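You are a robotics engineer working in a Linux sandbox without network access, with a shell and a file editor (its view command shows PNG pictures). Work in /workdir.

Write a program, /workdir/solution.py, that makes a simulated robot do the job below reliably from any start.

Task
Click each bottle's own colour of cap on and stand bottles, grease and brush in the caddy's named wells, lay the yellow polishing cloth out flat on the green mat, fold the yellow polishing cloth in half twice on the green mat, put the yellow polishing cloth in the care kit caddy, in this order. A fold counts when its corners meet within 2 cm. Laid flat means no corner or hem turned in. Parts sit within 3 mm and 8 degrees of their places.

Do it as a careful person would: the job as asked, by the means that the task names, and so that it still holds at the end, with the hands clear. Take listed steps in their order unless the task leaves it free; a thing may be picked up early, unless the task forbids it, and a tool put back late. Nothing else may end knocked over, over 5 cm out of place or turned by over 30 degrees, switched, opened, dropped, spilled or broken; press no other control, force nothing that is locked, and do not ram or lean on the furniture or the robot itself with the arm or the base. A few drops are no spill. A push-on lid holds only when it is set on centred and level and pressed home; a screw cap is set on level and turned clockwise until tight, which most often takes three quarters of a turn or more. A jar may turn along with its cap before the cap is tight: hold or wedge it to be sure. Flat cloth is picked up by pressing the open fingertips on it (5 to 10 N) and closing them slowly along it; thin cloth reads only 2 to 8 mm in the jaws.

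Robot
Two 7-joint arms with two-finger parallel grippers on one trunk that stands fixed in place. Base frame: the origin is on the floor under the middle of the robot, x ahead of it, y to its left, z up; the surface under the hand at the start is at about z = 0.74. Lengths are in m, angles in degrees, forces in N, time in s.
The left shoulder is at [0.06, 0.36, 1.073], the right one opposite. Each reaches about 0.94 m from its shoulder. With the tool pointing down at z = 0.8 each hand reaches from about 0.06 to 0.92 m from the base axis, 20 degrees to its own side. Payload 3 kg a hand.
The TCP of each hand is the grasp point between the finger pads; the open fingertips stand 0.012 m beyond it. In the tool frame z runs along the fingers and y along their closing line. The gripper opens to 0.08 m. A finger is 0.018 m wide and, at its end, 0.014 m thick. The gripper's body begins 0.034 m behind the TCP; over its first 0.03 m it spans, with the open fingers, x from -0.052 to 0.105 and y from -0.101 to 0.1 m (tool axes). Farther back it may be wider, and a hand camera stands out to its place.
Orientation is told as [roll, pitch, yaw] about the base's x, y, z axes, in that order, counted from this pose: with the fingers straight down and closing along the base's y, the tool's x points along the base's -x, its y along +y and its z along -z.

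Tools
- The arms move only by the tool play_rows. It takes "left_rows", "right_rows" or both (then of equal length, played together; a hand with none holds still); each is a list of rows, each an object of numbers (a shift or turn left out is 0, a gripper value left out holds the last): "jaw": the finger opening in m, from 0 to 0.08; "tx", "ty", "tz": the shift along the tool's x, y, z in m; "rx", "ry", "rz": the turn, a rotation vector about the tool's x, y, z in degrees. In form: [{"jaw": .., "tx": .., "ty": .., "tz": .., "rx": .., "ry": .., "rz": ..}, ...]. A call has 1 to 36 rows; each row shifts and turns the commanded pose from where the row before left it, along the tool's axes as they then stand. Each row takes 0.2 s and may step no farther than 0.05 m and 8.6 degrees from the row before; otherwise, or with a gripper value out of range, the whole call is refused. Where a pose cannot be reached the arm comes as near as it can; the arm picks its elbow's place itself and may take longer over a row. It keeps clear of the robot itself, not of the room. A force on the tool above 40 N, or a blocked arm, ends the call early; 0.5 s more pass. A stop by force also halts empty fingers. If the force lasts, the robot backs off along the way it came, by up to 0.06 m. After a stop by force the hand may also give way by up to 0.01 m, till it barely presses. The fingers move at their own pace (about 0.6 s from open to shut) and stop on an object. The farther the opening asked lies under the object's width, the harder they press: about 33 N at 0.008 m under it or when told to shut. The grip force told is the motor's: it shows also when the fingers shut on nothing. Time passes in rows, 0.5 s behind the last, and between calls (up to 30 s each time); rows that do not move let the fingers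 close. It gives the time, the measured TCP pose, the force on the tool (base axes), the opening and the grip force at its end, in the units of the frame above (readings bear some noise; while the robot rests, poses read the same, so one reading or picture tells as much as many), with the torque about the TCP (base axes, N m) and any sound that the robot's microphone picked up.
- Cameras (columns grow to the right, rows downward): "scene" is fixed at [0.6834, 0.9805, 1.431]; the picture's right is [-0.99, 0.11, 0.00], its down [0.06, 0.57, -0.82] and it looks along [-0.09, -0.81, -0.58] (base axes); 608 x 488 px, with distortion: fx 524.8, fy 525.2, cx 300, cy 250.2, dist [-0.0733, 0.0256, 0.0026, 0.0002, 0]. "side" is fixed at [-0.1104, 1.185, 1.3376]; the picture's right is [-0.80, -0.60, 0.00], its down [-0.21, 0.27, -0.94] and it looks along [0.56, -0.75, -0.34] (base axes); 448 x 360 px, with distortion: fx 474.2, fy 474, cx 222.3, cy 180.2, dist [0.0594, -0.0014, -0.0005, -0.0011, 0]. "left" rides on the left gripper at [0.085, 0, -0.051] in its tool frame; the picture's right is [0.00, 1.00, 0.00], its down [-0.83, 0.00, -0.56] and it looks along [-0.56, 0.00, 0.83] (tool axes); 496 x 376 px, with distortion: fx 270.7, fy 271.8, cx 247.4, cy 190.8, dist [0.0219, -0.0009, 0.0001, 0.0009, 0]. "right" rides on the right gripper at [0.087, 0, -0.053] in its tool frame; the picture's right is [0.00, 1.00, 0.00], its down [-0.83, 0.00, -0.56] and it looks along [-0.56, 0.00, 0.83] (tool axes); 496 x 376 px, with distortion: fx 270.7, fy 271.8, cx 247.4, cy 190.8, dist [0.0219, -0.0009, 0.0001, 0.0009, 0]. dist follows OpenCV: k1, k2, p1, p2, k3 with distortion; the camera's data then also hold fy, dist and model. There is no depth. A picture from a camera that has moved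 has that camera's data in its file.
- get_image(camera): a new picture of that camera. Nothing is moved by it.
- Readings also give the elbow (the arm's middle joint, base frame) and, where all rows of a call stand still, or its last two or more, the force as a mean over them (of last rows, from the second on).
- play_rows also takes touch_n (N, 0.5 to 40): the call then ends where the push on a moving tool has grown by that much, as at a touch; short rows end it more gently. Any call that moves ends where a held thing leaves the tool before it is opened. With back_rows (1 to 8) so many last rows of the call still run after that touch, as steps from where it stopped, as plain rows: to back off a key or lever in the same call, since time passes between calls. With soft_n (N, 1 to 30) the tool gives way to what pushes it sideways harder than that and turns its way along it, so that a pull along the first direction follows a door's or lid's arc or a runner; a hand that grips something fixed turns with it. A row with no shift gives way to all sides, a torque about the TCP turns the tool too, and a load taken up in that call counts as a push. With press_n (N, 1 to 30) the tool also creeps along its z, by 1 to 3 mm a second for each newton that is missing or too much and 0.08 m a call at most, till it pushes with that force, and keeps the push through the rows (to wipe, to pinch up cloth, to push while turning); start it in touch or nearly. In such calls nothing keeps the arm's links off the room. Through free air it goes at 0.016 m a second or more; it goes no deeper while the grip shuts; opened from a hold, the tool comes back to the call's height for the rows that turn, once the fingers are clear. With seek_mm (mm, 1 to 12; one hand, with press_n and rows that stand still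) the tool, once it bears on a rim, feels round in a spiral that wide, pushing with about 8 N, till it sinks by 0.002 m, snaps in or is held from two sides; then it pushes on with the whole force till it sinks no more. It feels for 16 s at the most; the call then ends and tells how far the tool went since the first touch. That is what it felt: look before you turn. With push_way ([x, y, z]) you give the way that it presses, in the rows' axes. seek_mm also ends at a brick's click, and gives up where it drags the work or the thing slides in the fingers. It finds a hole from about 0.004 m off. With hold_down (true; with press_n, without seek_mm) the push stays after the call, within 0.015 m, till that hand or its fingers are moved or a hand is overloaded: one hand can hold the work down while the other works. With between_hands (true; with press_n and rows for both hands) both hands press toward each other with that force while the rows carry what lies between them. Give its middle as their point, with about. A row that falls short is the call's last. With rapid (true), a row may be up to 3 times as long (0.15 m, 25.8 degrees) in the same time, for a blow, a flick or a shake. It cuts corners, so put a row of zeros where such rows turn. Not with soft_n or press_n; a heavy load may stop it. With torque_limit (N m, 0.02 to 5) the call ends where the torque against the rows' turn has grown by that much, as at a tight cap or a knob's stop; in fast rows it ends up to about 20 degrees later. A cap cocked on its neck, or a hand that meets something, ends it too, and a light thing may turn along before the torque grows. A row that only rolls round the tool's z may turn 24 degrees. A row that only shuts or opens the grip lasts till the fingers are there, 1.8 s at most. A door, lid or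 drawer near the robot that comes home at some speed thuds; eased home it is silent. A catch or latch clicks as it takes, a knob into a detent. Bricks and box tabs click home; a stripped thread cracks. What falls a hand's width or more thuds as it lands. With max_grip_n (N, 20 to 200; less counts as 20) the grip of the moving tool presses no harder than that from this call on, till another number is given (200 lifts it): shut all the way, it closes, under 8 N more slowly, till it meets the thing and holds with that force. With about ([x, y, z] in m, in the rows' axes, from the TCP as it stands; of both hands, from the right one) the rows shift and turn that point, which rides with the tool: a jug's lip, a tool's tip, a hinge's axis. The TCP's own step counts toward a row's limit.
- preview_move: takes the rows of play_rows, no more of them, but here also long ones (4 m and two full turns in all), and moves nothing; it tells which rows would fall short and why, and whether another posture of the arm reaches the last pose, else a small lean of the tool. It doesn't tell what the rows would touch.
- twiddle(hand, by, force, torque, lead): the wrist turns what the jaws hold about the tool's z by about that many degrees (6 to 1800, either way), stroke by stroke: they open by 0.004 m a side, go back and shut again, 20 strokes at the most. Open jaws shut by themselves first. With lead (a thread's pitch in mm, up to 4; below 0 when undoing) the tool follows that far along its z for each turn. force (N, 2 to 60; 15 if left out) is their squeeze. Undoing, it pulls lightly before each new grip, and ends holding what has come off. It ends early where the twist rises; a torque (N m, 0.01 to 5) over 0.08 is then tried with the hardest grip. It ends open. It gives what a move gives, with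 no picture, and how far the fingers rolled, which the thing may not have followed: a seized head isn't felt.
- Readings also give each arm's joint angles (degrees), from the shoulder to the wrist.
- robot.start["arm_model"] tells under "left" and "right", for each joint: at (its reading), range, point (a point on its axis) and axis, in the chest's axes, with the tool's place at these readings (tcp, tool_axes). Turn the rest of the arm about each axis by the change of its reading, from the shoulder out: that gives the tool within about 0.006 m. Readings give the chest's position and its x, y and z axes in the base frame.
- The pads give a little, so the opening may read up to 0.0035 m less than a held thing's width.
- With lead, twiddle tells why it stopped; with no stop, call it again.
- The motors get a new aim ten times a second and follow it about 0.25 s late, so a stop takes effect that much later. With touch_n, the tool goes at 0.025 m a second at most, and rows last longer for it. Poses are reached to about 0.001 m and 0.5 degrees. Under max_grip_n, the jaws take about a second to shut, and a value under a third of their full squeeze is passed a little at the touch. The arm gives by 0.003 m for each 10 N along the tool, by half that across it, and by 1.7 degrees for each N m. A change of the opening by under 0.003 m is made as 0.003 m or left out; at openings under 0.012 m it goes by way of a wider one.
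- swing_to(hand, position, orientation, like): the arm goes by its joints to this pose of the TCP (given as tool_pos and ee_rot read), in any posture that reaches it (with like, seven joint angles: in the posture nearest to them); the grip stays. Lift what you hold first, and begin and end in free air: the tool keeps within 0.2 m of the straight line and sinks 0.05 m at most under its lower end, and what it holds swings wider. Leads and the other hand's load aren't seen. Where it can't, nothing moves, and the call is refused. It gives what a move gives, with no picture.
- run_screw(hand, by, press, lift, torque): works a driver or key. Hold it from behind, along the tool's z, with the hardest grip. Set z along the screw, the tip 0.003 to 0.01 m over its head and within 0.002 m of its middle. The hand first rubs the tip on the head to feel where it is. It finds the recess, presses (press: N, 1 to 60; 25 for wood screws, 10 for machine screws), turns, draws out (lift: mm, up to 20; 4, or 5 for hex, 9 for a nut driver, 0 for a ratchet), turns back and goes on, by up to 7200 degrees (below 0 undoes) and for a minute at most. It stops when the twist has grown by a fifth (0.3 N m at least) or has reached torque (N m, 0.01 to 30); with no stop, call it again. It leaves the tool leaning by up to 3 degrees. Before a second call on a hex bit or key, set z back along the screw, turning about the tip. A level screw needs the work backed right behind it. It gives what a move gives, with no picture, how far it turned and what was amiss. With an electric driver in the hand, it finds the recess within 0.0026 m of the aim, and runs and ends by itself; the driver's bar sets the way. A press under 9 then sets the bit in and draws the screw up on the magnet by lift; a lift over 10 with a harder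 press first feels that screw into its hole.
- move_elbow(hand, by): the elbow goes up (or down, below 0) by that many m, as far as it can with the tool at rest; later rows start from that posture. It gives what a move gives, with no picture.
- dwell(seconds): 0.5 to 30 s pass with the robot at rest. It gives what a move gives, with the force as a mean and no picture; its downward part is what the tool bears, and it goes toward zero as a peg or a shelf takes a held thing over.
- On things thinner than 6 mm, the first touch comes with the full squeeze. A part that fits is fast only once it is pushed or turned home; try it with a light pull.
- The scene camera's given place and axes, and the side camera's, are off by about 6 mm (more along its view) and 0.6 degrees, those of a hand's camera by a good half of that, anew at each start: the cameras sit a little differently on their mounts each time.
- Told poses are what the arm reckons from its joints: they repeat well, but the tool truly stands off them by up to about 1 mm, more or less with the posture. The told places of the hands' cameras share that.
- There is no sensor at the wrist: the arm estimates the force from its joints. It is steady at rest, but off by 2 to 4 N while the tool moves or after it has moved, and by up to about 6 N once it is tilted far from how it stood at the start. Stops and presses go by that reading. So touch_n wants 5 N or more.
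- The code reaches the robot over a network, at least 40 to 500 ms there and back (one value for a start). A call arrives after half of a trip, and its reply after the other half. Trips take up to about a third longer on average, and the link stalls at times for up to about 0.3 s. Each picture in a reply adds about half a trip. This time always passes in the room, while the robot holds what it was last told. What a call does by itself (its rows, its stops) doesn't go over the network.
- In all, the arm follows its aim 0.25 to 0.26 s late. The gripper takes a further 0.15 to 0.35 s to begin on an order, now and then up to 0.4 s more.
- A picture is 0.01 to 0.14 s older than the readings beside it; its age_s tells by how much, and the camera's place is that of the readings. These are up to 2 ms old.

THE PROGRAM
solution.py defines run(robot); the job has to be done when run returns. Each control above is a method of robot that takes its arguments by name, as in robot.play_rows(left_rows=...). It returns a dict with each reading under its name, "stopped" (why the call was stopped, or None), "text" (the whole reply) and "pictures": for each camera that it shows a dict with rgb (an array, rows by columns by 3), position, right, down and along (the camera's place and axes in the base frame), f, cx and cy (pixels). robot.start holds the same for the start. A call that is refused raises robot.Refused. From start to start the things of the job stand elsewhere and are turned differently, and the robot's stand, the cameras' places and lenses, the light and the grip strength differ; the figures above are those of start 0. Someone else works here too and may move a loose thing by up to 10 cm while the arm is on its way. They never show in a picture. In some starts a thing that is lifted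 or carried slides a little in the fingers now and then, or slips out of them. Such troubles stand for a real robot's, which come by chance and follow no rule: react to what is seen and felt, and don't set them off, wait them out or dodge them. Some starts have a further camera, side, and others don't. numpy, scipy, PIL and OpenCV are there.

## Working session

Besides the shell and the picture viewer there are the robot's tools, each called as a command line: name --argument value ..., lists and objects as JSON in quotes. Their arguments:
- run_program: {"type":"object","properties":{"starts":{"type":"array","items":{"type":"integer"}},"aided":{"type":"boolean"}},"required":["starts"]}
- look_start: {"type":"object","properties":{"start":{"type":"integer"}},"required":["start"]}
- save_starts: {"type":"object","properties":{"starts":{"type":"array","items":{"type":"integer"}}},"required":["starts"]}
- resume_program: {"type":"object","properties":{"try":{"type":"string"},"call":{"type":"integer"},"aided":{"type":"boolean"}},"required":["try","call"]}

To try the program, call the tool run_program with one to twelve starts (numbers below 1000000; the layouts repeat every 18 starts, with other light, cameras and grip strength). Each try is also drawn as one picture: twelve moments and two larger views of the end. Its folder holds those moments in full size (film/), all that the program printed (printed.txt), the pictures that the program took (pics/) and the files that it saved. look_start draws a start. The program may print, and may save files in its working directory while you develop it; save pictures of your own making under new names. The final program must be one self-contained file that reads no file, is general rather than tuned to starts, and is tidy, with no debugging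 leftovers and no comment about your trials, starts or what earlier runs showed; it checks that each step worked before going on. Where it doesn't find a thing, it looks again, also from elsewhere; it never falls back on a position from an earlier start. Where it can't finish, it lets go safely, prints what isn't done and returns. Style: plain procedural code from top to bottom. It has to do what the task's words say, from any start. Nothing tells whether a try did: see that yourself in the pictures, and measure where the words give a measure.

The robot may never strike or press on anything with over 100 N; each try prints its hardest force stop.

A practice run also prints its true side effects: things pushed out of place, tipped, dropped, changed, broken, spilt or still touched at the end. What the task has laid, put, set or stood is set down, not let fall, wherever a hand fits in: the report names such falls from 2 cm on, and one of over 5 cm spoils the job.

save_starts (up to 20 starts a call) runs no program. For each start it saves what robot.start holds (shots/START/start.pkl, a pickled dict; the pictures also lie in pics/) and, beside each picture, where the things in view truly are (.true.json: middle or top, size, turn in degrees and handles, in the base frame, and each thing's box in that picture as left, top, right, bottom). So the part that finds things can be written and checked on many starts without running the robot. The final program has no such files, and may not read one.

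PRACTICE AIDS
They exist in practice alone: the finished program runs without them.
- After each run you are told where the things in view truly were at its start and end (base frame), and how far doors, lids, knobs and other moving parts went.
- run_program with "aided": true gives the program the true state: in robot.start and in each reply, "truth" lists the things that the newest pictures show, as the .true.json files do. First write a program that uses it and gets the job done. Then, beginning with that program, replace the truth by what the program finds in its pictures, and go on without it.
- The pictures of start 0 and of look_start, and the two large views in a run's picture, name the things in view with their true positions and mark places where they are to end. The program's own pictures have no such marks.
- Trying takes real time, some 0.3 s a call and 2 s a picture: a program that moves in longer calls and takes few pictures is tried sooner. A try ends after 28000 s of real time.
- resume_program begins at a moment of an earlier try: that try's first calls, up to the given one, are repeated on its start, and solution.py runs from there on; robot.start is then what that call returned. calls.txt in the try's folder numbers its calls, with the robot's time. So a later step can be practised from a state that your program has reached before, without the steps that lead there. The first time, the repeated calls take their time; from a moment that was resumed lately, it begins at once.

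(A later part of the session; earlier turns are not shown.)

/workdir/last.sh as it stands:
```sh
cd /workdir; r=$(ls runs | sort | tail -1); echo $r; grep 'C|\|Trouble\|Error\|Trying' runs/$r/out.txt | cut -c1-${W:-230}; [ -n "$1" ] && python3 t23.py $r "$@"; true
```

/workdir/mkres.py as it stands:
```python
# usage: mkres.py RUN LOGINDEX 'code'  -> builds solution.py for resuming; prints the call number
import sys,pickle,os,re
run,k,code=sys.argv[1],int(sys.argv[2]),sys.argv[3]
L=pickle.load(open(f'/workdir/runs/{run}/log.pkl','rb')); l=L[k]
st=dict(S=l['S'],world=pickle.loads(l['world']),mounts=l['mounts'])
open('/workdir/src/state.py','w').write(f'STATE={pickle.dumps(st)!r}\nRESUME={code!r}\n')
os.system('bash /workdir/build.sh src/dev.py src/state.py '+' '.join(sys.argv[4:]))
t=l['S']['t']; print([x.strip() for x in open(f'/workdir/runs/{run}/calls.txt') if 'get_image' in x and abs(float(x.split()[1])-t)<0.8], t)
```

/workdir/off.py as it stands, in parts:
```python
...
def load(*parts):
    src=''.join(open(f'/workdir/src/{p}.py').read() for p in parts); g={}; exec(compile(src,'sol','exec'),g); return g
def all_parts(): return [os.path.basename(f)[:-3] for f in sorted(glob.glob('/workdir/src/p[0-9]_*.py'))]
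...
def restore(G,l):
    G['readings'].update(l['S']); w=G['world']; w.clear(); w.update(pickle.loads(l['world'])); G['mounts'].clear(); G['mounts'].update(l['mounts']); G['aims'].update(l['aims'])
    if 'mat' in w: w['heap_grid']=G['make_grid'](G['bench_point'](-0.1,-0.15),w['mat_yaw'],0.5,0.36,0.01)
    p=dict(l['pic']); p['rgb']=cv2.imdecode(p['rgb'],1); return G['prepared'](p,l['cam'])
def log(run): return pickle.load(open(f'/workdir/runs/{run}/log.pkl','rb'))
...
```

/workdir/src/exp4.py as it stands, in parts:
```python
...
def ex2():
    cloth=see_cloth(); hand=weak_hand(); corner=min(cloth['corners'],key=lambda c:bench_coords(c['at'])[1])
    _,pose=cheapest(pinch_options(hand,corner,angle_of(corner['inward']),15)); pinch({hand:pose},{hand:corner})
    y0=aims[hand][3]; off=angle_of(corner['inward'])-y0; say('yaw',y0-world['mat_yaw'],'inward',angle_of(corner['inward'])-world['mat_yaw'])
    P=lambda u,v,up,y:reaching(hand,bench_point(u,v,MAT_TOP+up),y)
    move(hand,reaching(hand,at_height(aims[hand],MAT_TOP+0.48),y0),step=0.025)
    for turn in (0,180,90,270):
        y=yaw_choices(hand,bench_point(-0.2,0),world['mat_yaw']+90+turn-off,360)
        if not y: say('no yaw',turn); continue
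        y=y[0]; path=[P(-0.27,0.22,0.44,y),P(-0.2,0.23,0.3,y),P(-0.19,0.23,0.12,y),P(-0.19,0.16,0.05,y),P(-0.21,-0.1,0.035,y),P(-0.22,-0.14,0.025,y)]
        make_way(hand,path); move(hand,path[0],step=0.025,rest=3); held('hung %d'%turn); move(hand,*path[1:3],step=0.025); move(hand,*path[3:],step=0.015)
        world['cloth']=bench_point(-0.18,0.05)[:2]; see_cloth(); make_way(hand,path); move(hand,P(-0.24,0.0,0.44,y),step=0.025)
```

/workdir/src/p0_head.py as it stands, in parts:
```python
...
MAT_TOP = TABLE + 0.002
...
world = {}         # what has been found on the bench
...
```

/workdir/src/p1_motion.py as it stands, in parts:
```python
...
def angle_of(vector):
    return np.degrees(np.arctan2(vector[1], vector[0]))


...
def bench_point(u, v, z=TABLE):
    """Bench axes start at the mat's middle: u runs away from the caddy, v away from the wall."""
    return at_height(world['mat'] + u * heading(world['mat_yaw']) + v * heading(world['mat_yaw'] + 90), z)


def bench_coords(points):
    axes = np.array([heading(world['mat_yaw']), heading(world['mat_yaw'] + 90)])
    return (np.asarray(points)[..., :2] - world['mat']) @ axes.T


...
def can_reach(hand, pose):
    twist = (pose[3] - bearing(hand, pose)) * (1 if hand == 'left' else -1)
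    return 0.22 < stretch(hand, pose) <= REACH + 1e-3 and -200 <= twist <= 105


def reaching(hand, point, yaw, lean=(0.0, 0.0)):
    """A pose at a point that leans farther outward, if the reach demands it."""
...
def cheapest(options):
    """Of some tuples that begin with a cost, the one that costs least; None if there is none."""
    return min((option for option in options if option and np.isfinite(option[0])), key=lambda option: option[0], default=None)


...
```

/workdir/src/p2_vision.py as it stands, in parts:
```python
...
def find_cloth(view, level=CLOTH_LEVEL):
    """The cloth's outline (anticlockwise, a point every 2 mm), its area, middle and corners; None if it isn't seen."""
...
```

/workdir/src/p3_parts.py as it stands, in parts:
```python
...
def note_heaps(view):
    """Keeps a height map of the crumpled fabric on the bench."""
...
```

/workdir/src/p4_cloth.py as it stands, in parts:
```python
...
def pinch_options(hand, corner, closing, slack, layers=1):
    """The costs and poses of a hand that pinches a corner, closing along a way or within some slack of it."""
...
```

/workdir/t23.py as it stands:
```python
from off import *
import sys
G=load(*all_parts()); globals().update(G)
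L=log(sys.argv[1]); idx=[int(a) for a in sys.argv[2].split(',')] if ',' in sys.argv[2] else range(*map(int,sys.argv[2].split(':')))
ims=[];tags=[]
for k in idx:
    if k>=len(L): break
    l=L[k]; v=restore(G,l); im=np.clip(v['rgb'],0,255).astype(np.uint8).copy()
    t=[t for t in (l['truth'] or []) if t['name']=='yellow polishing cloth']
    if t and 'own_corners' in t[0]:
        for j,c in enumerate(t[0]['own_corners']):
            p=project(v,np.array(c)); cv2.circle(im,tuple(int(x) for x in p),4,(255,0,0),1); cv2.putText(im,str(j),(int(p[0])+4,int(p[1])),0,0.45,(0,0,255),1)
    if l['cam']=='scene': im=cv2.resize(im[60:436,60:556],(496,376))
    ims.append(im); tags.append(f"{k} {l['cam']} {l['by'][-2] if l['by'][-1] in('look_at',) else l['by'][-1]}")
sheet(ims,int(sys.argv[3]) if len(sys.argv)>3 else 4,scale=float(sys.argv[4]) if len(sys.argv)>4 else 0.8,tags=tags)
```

resume_program --try "050_start2" --call 140 --aided true

```text
start 2: the program ran to its end; ended at 269 s after 2 calls; force stops 0; side effects: none; picture: runs/052_start2/film.png
truly, at the start (base frame, m): oil bottle middle [0.584, 0.092, 0.784], turned 117.0 degrees; wash bottle middle [0.718, -0.047, 0.789], turned -63.0 degrees; grease tub middle [0.553, 0.138, 0.759], turned -136.0 degrees; chain brush middle [0.521, 0.214, 0.758], turned -149.0 degrees; bottle cap middle [0.453, 0.256, 0.75], turned -6.0 degrees; bottle cap middle [0.428, 0.301, 0.75], turned 95.0 degrees; yellow polishing cloth middle [0.664, -0.158, 0.754], its own corners [[0.65, -0.181, 0.741], [0.594, -0.101, 0.741], [0.666, -0.245, 0.763], [0.742, -0.27, 0.741]], 28% lying open; green mat top [0.709, 0.38, 0.742], turned 135.0 degrees; care kit caddy top [0.377, 0.121, 0.744], turned -135.0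 degrees; care kit caddy middle [0.408, 0.09, 0.751], turned -135.0 degrees; orange t-shirt middle [0.799, 0.089, 0.762], its own corners (two of the hem, then the upper outer ends) [[0.818, 0.141, 0.743], [0.8, 0.082, 0.742], [0.732, 0.11, 0.741], [0.911, 0.039, 0.741]], the middle of its top edge [0.792, 0.032, 0.742], 22% lying open
truly, at the end (base frame, m): oil bottle middle [0.524, 0.071, 0.788], turned -174.0 degrees; wash bottle middle [0.494, 0.04, 0.793], turned -37.0 degrees; grease tub middle [0.46, 0.007, 0.763], turned -136.0 degrees; chain brush middle [0.429, -0.025, 0.762], turned -134.0 degrees; bottle cap middle [0.524, 0.071, 0.826], turned 54.0 degrees; bottle cap middle [0.494, 0.04, 0.836], turned 98.0 degrees; yellow polishing cloth middle [0.664, -0.158, 0.754], its own corners [[0.65, -0.181, 0.741], [0.594, -0.101, 0.741], [0.666, -0.245, 0.763], [0.742, -0.27, 0.741]], 28% lying open; green mat top [0.709, 0.38, 0.742], turned 135.0 degrees; care kit caddy top [0.377, 0.121, 0.744], turned -135.0 degrees; orange t-shirt middle [0.799, 0.089, 0.762], its own corners (two of the hem, then the upper outer ends) [[0.818, 0.141, 0.743], [0.8, 0.082, 0.742], [0.732, 0.11, 0.741], [0.911, 0.039, 0.741]], the middle of its top edge [0.792, 0.032, 0.742], 22% lying open; care kit caddy middle [0.408, 0.09, 0.751], turned -135.0 degrees
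n resumed
    exec(RESUME)
    ~~~~^^^^^^^^
  File "<string>", line 1, in <module>
  File "solution.py", line 1808, in ex2
    _,pose=cheapest(pinch_options(hand,corner,angle_of(corner['inward']),15)); pinch({hand:pose},{hand:corner})
    ^^^^^^
TypeError: cannot unpack non-iterable NoneType object
```

```bash
cd /workdir && bash last.sh 0:15 5 0.62
```

```text
052_start2
C| see #0 t268 open 0.28 area 0.28 box 0.207x0.147 gaps [98, 70, 128, 162, 225, 83] corners q0.32:- q0.11:- q0.46:1@14 q0.78:-
TypeError: cannot unpack non-iterable NoneType object
```

View /workdir/v/a.png

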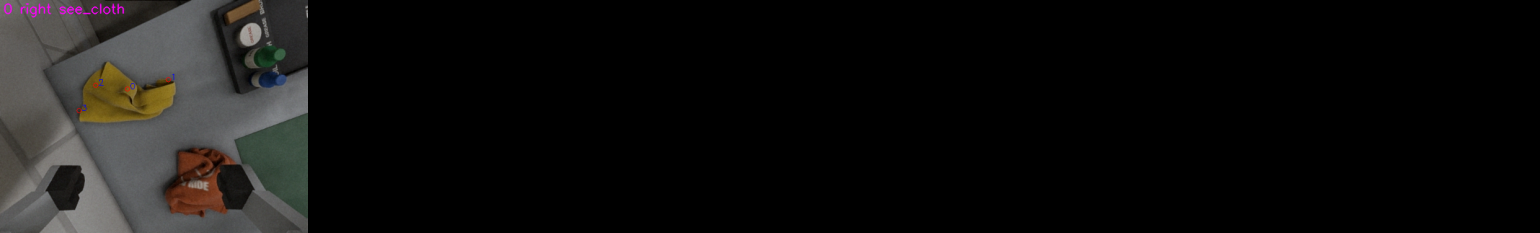

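```bash
cd /workdir && python3 - <<'E'
from off import *
G=load(*all_parts()); globals().update(G)
l=log('050_start2')[32]; v=restore(G,l); note_heaps(v); cl=find_cloth(v)
for c in cl['corners']:
    o=cheapest(pinch_options('right',c,angle_of(c['inward']),90)); print(bench_coords(c['at']).round(3),round(c['quality'],2),round(angle_of(c['inward'])-world['mat_yaw']),o and (round(o[0],1),o[1].round(2),o[1][3]-world['mat_yaw']))
print(world['wall'])
P=lambda u,v,up,y:reaching('right',bench_point(u,v,MAT_TOP+up),y)
for p in [(-0.27,0.22,0.44),(-0.2,0.23,0.3),(-0.19,0.23,0.12),(-0.24,0,0.44)]: q=P(*p,0); print(can_reach('right',q),np.linalg.norm(q[4:]))
E
sed -i "s/corner=min(cloth\['corners'\],key=lambda c:bench_coords(c\['at'\])\[1\])/corner=max(cloth['corners'],key=lambda c:bench_coords(c['at'])[1])/; s/angle_of(corner\['inward'\]),15)); pinch/angle_of(corner['inward']),90)); pinch/" src/exp4.py; python3 mkres.py 050_start2 32 'ex2()' src/exp4.py
```

```text
[-0.42  -0.489] 0.23 103 None
[-0.369 -0.273] 0.12 -149 (np.float64(0.4), array([  0.64,  -0.08,   0.75, -13.99,   0.  ,  -0.  ]), np.float64(-58.99007937774692))
[-0.414 -0.247] 0.5 -76 (np.float64(0.4), array([ 0.6 , -0.09,  0.75, 59.3 ,  0.  ,  0.  ]), np.float64(14.30082177855094))
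[-0.433 -0.273] 0.03 -4 (np.float64(0.8), array([  0.61,  -0.11,   0.75, -49.48,   0.  ,  -0.  ]), np.float64(-94.48338580693144))
[-0.429 -0.315] 0.0 -19 (np.float64(0.9), array([  0.64,  -0.14,   0.75, -64.33,   0.  ,  -0.  ]), np.float64(-109.32609707924986))
[-0.513 -0.368] 0.72 -18 (np.float64(0.8), array([  0.62,  -0.24,   0.75, -63.17,   0.  ,  -0.  ]), np.float64(-108.17481674779225))
-0.5190000000000001
True 13.0
True 19.0
True 18.0
True 7.999999999999999
['140 267.2 s get_image'] 267.0
```

resume_program --try "050_start2" --call 140 --aided true

```text
start 2: the program ran to its end; ended at 408 s after 43 calls; force stops 0; side effects: polish cloth is still touched; picture: runs/053_start2/film.png
truly, at the start (base frame, m): oil bottle middle [0.584, 0.092, 0.784], turned 117.0 degrees; wash bottle middle [0.718, -0.047, 0.789], turned -63.0 degrees; grease tub middle [0.553, 0.138, 0.759], turned -136.0 degrees; chain brush middle [0.521, 0.214, 0.758], turned -149.0 degrees; bottle cap middle [0.453, 0.256, 0.75], turned -6.0 degrees; bottle cap middle [0.428, 0.301, 0.75], turned 95.0 degrees; yellow polishing cloth middle [0.664, -0.158, 0.754], its own corners [[0.65, -0.181, 0.741], [0.594, -0.101, 0.741], [0.666, -0.245, 0.763], [0.742, -0.27, 0.741]], 28% lying open; green mat top [0.709, 0.38, 0.742], turned 135.0 degrees; care kit caddy top [0.377, 0.121, 0.744], turned -135.0 degrees; care kit caddy middle [0.408, 0.09, 0.751], turned -135.0 degrees; orange t-shirt middle [0.799, 0.089, 0.762], its own corners (two of the hem, then the upper outer ends) [[0.818, 0.141, 0.743], [0.8, 0.082, 0.742], [0.732, 0.11, 0.741], [0.911, 0.039, 0.741]], the middle of its top edge [0.792, 0.032, 0.742], 22% lying open
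truly, at the end (base frame, m): oil bottle middle [0.524, 0.071, 0.788], turned -174.0 degrees; wash bottle middle [0.494, 0.04, 0.793], turned -37.0 degrees; grease tub middle [0.46, 0.007, 0.763], turned -136.0 degrees; chain brush middle [0.429, -0.025, 0.762], turned -134.0 degrees; bottle cap middle [0.524, 0.071, 0.826], turned 54.0 degrees; bottle cap middle [0.494, 0.04, 0.836], turned 98.0 degrees; yellow polishing cloth middle [0.539, 0.22, 1.029], its own corners [[0.541, 0.228, 0.939], [0.541, 0.185, 1.164], [0.583, 0.222, 0.974], [0.578, 0.238, 0.857]], 14% lying open; green mat top [0.709, 0.38, 0.742], turned 135.0 degrees; care kit caddy top [0.377, 0.121, 0.744], turned -135.0 degrees
```

```bash
cd /workdir && bash last.sh 0:15 5 0.62
```

```text
053_start2
C| see #0 t268 open 0.28 area 0.28 box 0.207x0.147 gaps [98, 70, 128, 162, 225, 83] corners q0.30:- q0.13:- q0.43:1@13 q0.74:-
C| again right #1 moved [4. 1.] true [[2.0, -13.0, -1.0]]
C| pinch #2 r w4.5 c1[10, 20, 23]
C| yaw 17.199825466853284 inward -72.85324377169135
C| hung 0 #3 r w3.9 c1[10, 21, 17]
C| see #4 t309 open 0.54 area 0.45 box 0.230x0.190 gaps [241, 84, 88, 203, 329, 159] corners q0.56:- q0.94:3@2 q0.68:-
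C| hung 180 #5 r w4.2 c1[3, 24, 19]
C| see #6 t340 open 0.53 area 0.44 box 0.209x0.199 gaps [205, 62, 94, 160, 287, 128] corners q0.74:- q0.71:3@1 q0.38:-
C| hung 90 #7 r w3.9 c1[7, 26, 19]
C| see #8 t368 open 0.46 area 0.37 box 0.193x0.189 gaps [205, 27, 88, 181, 290, 114] corners q0.36:- q0.96:3@1 q0.56:-
C| hung 270 #9 r w3.6 c1[15, 24, 15]
C| see #10 t399 open 0.46 area 0.44 box 0.225x0.183 gaps [247, 54, 80, 195, 311, 131] corners q0.57:- q0.82:3@2 q0.54:-
```

View /workdir/v/a.png

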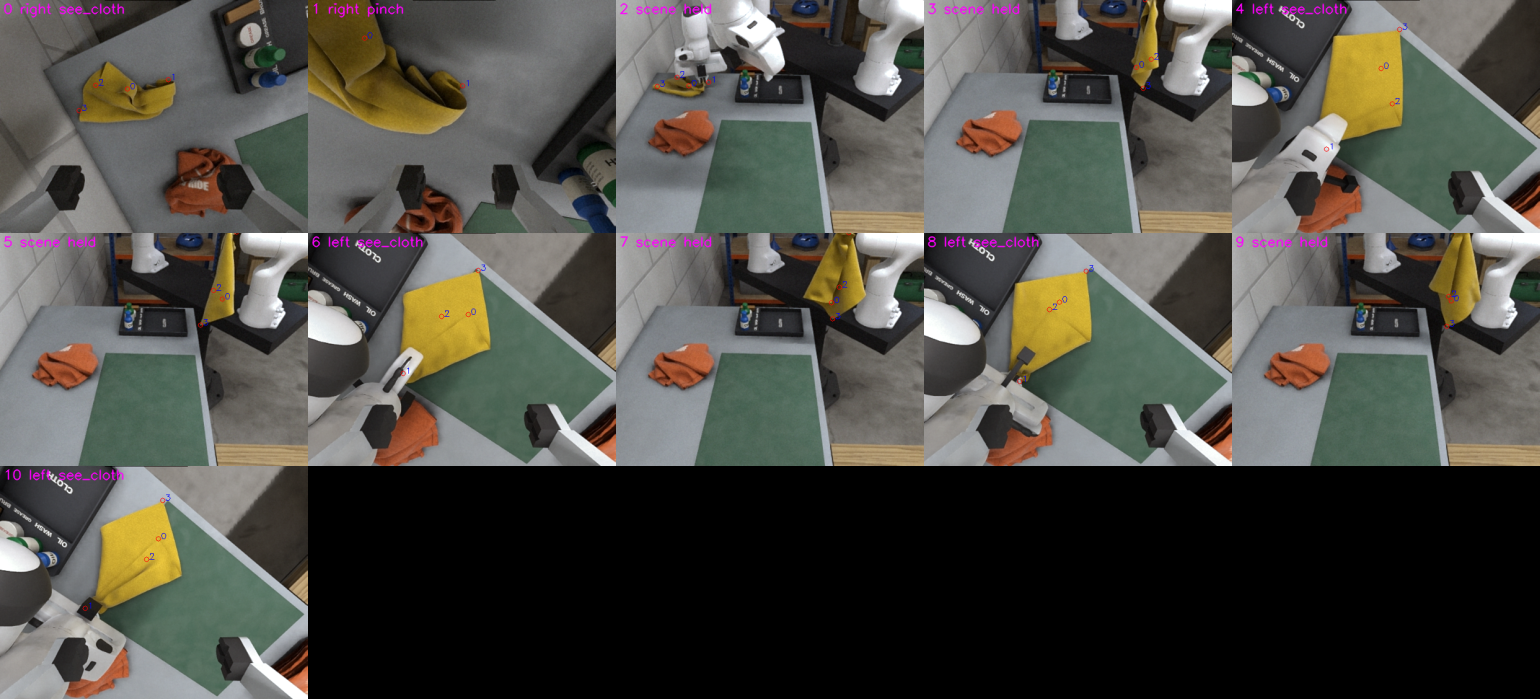

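```bash
cd /workdir && python3 t35.py 051_start1,050_start2:59:60,050_start2:75:76 3 500; ls -la --time-style=full-iso runs/053_start2 runs/053_start2/pics | awk '{print $7,$9}' | head -14
```

```text
 
 
01:35:21.996496518 .
01:25:47.276472277 ..
01:34:50.252495179 calls.pkl
00:00:00.000000000 calls.txt
01:35:21.956496516 film
00:00:00.000000000 film.png
01:34:50.250918086 log.pkl
01:34:50.248495178 out.txt
01:34:21.385674740 pics
01:25:47.820877960 printed.txt
01:25:47.282552285 solution.py
 
```

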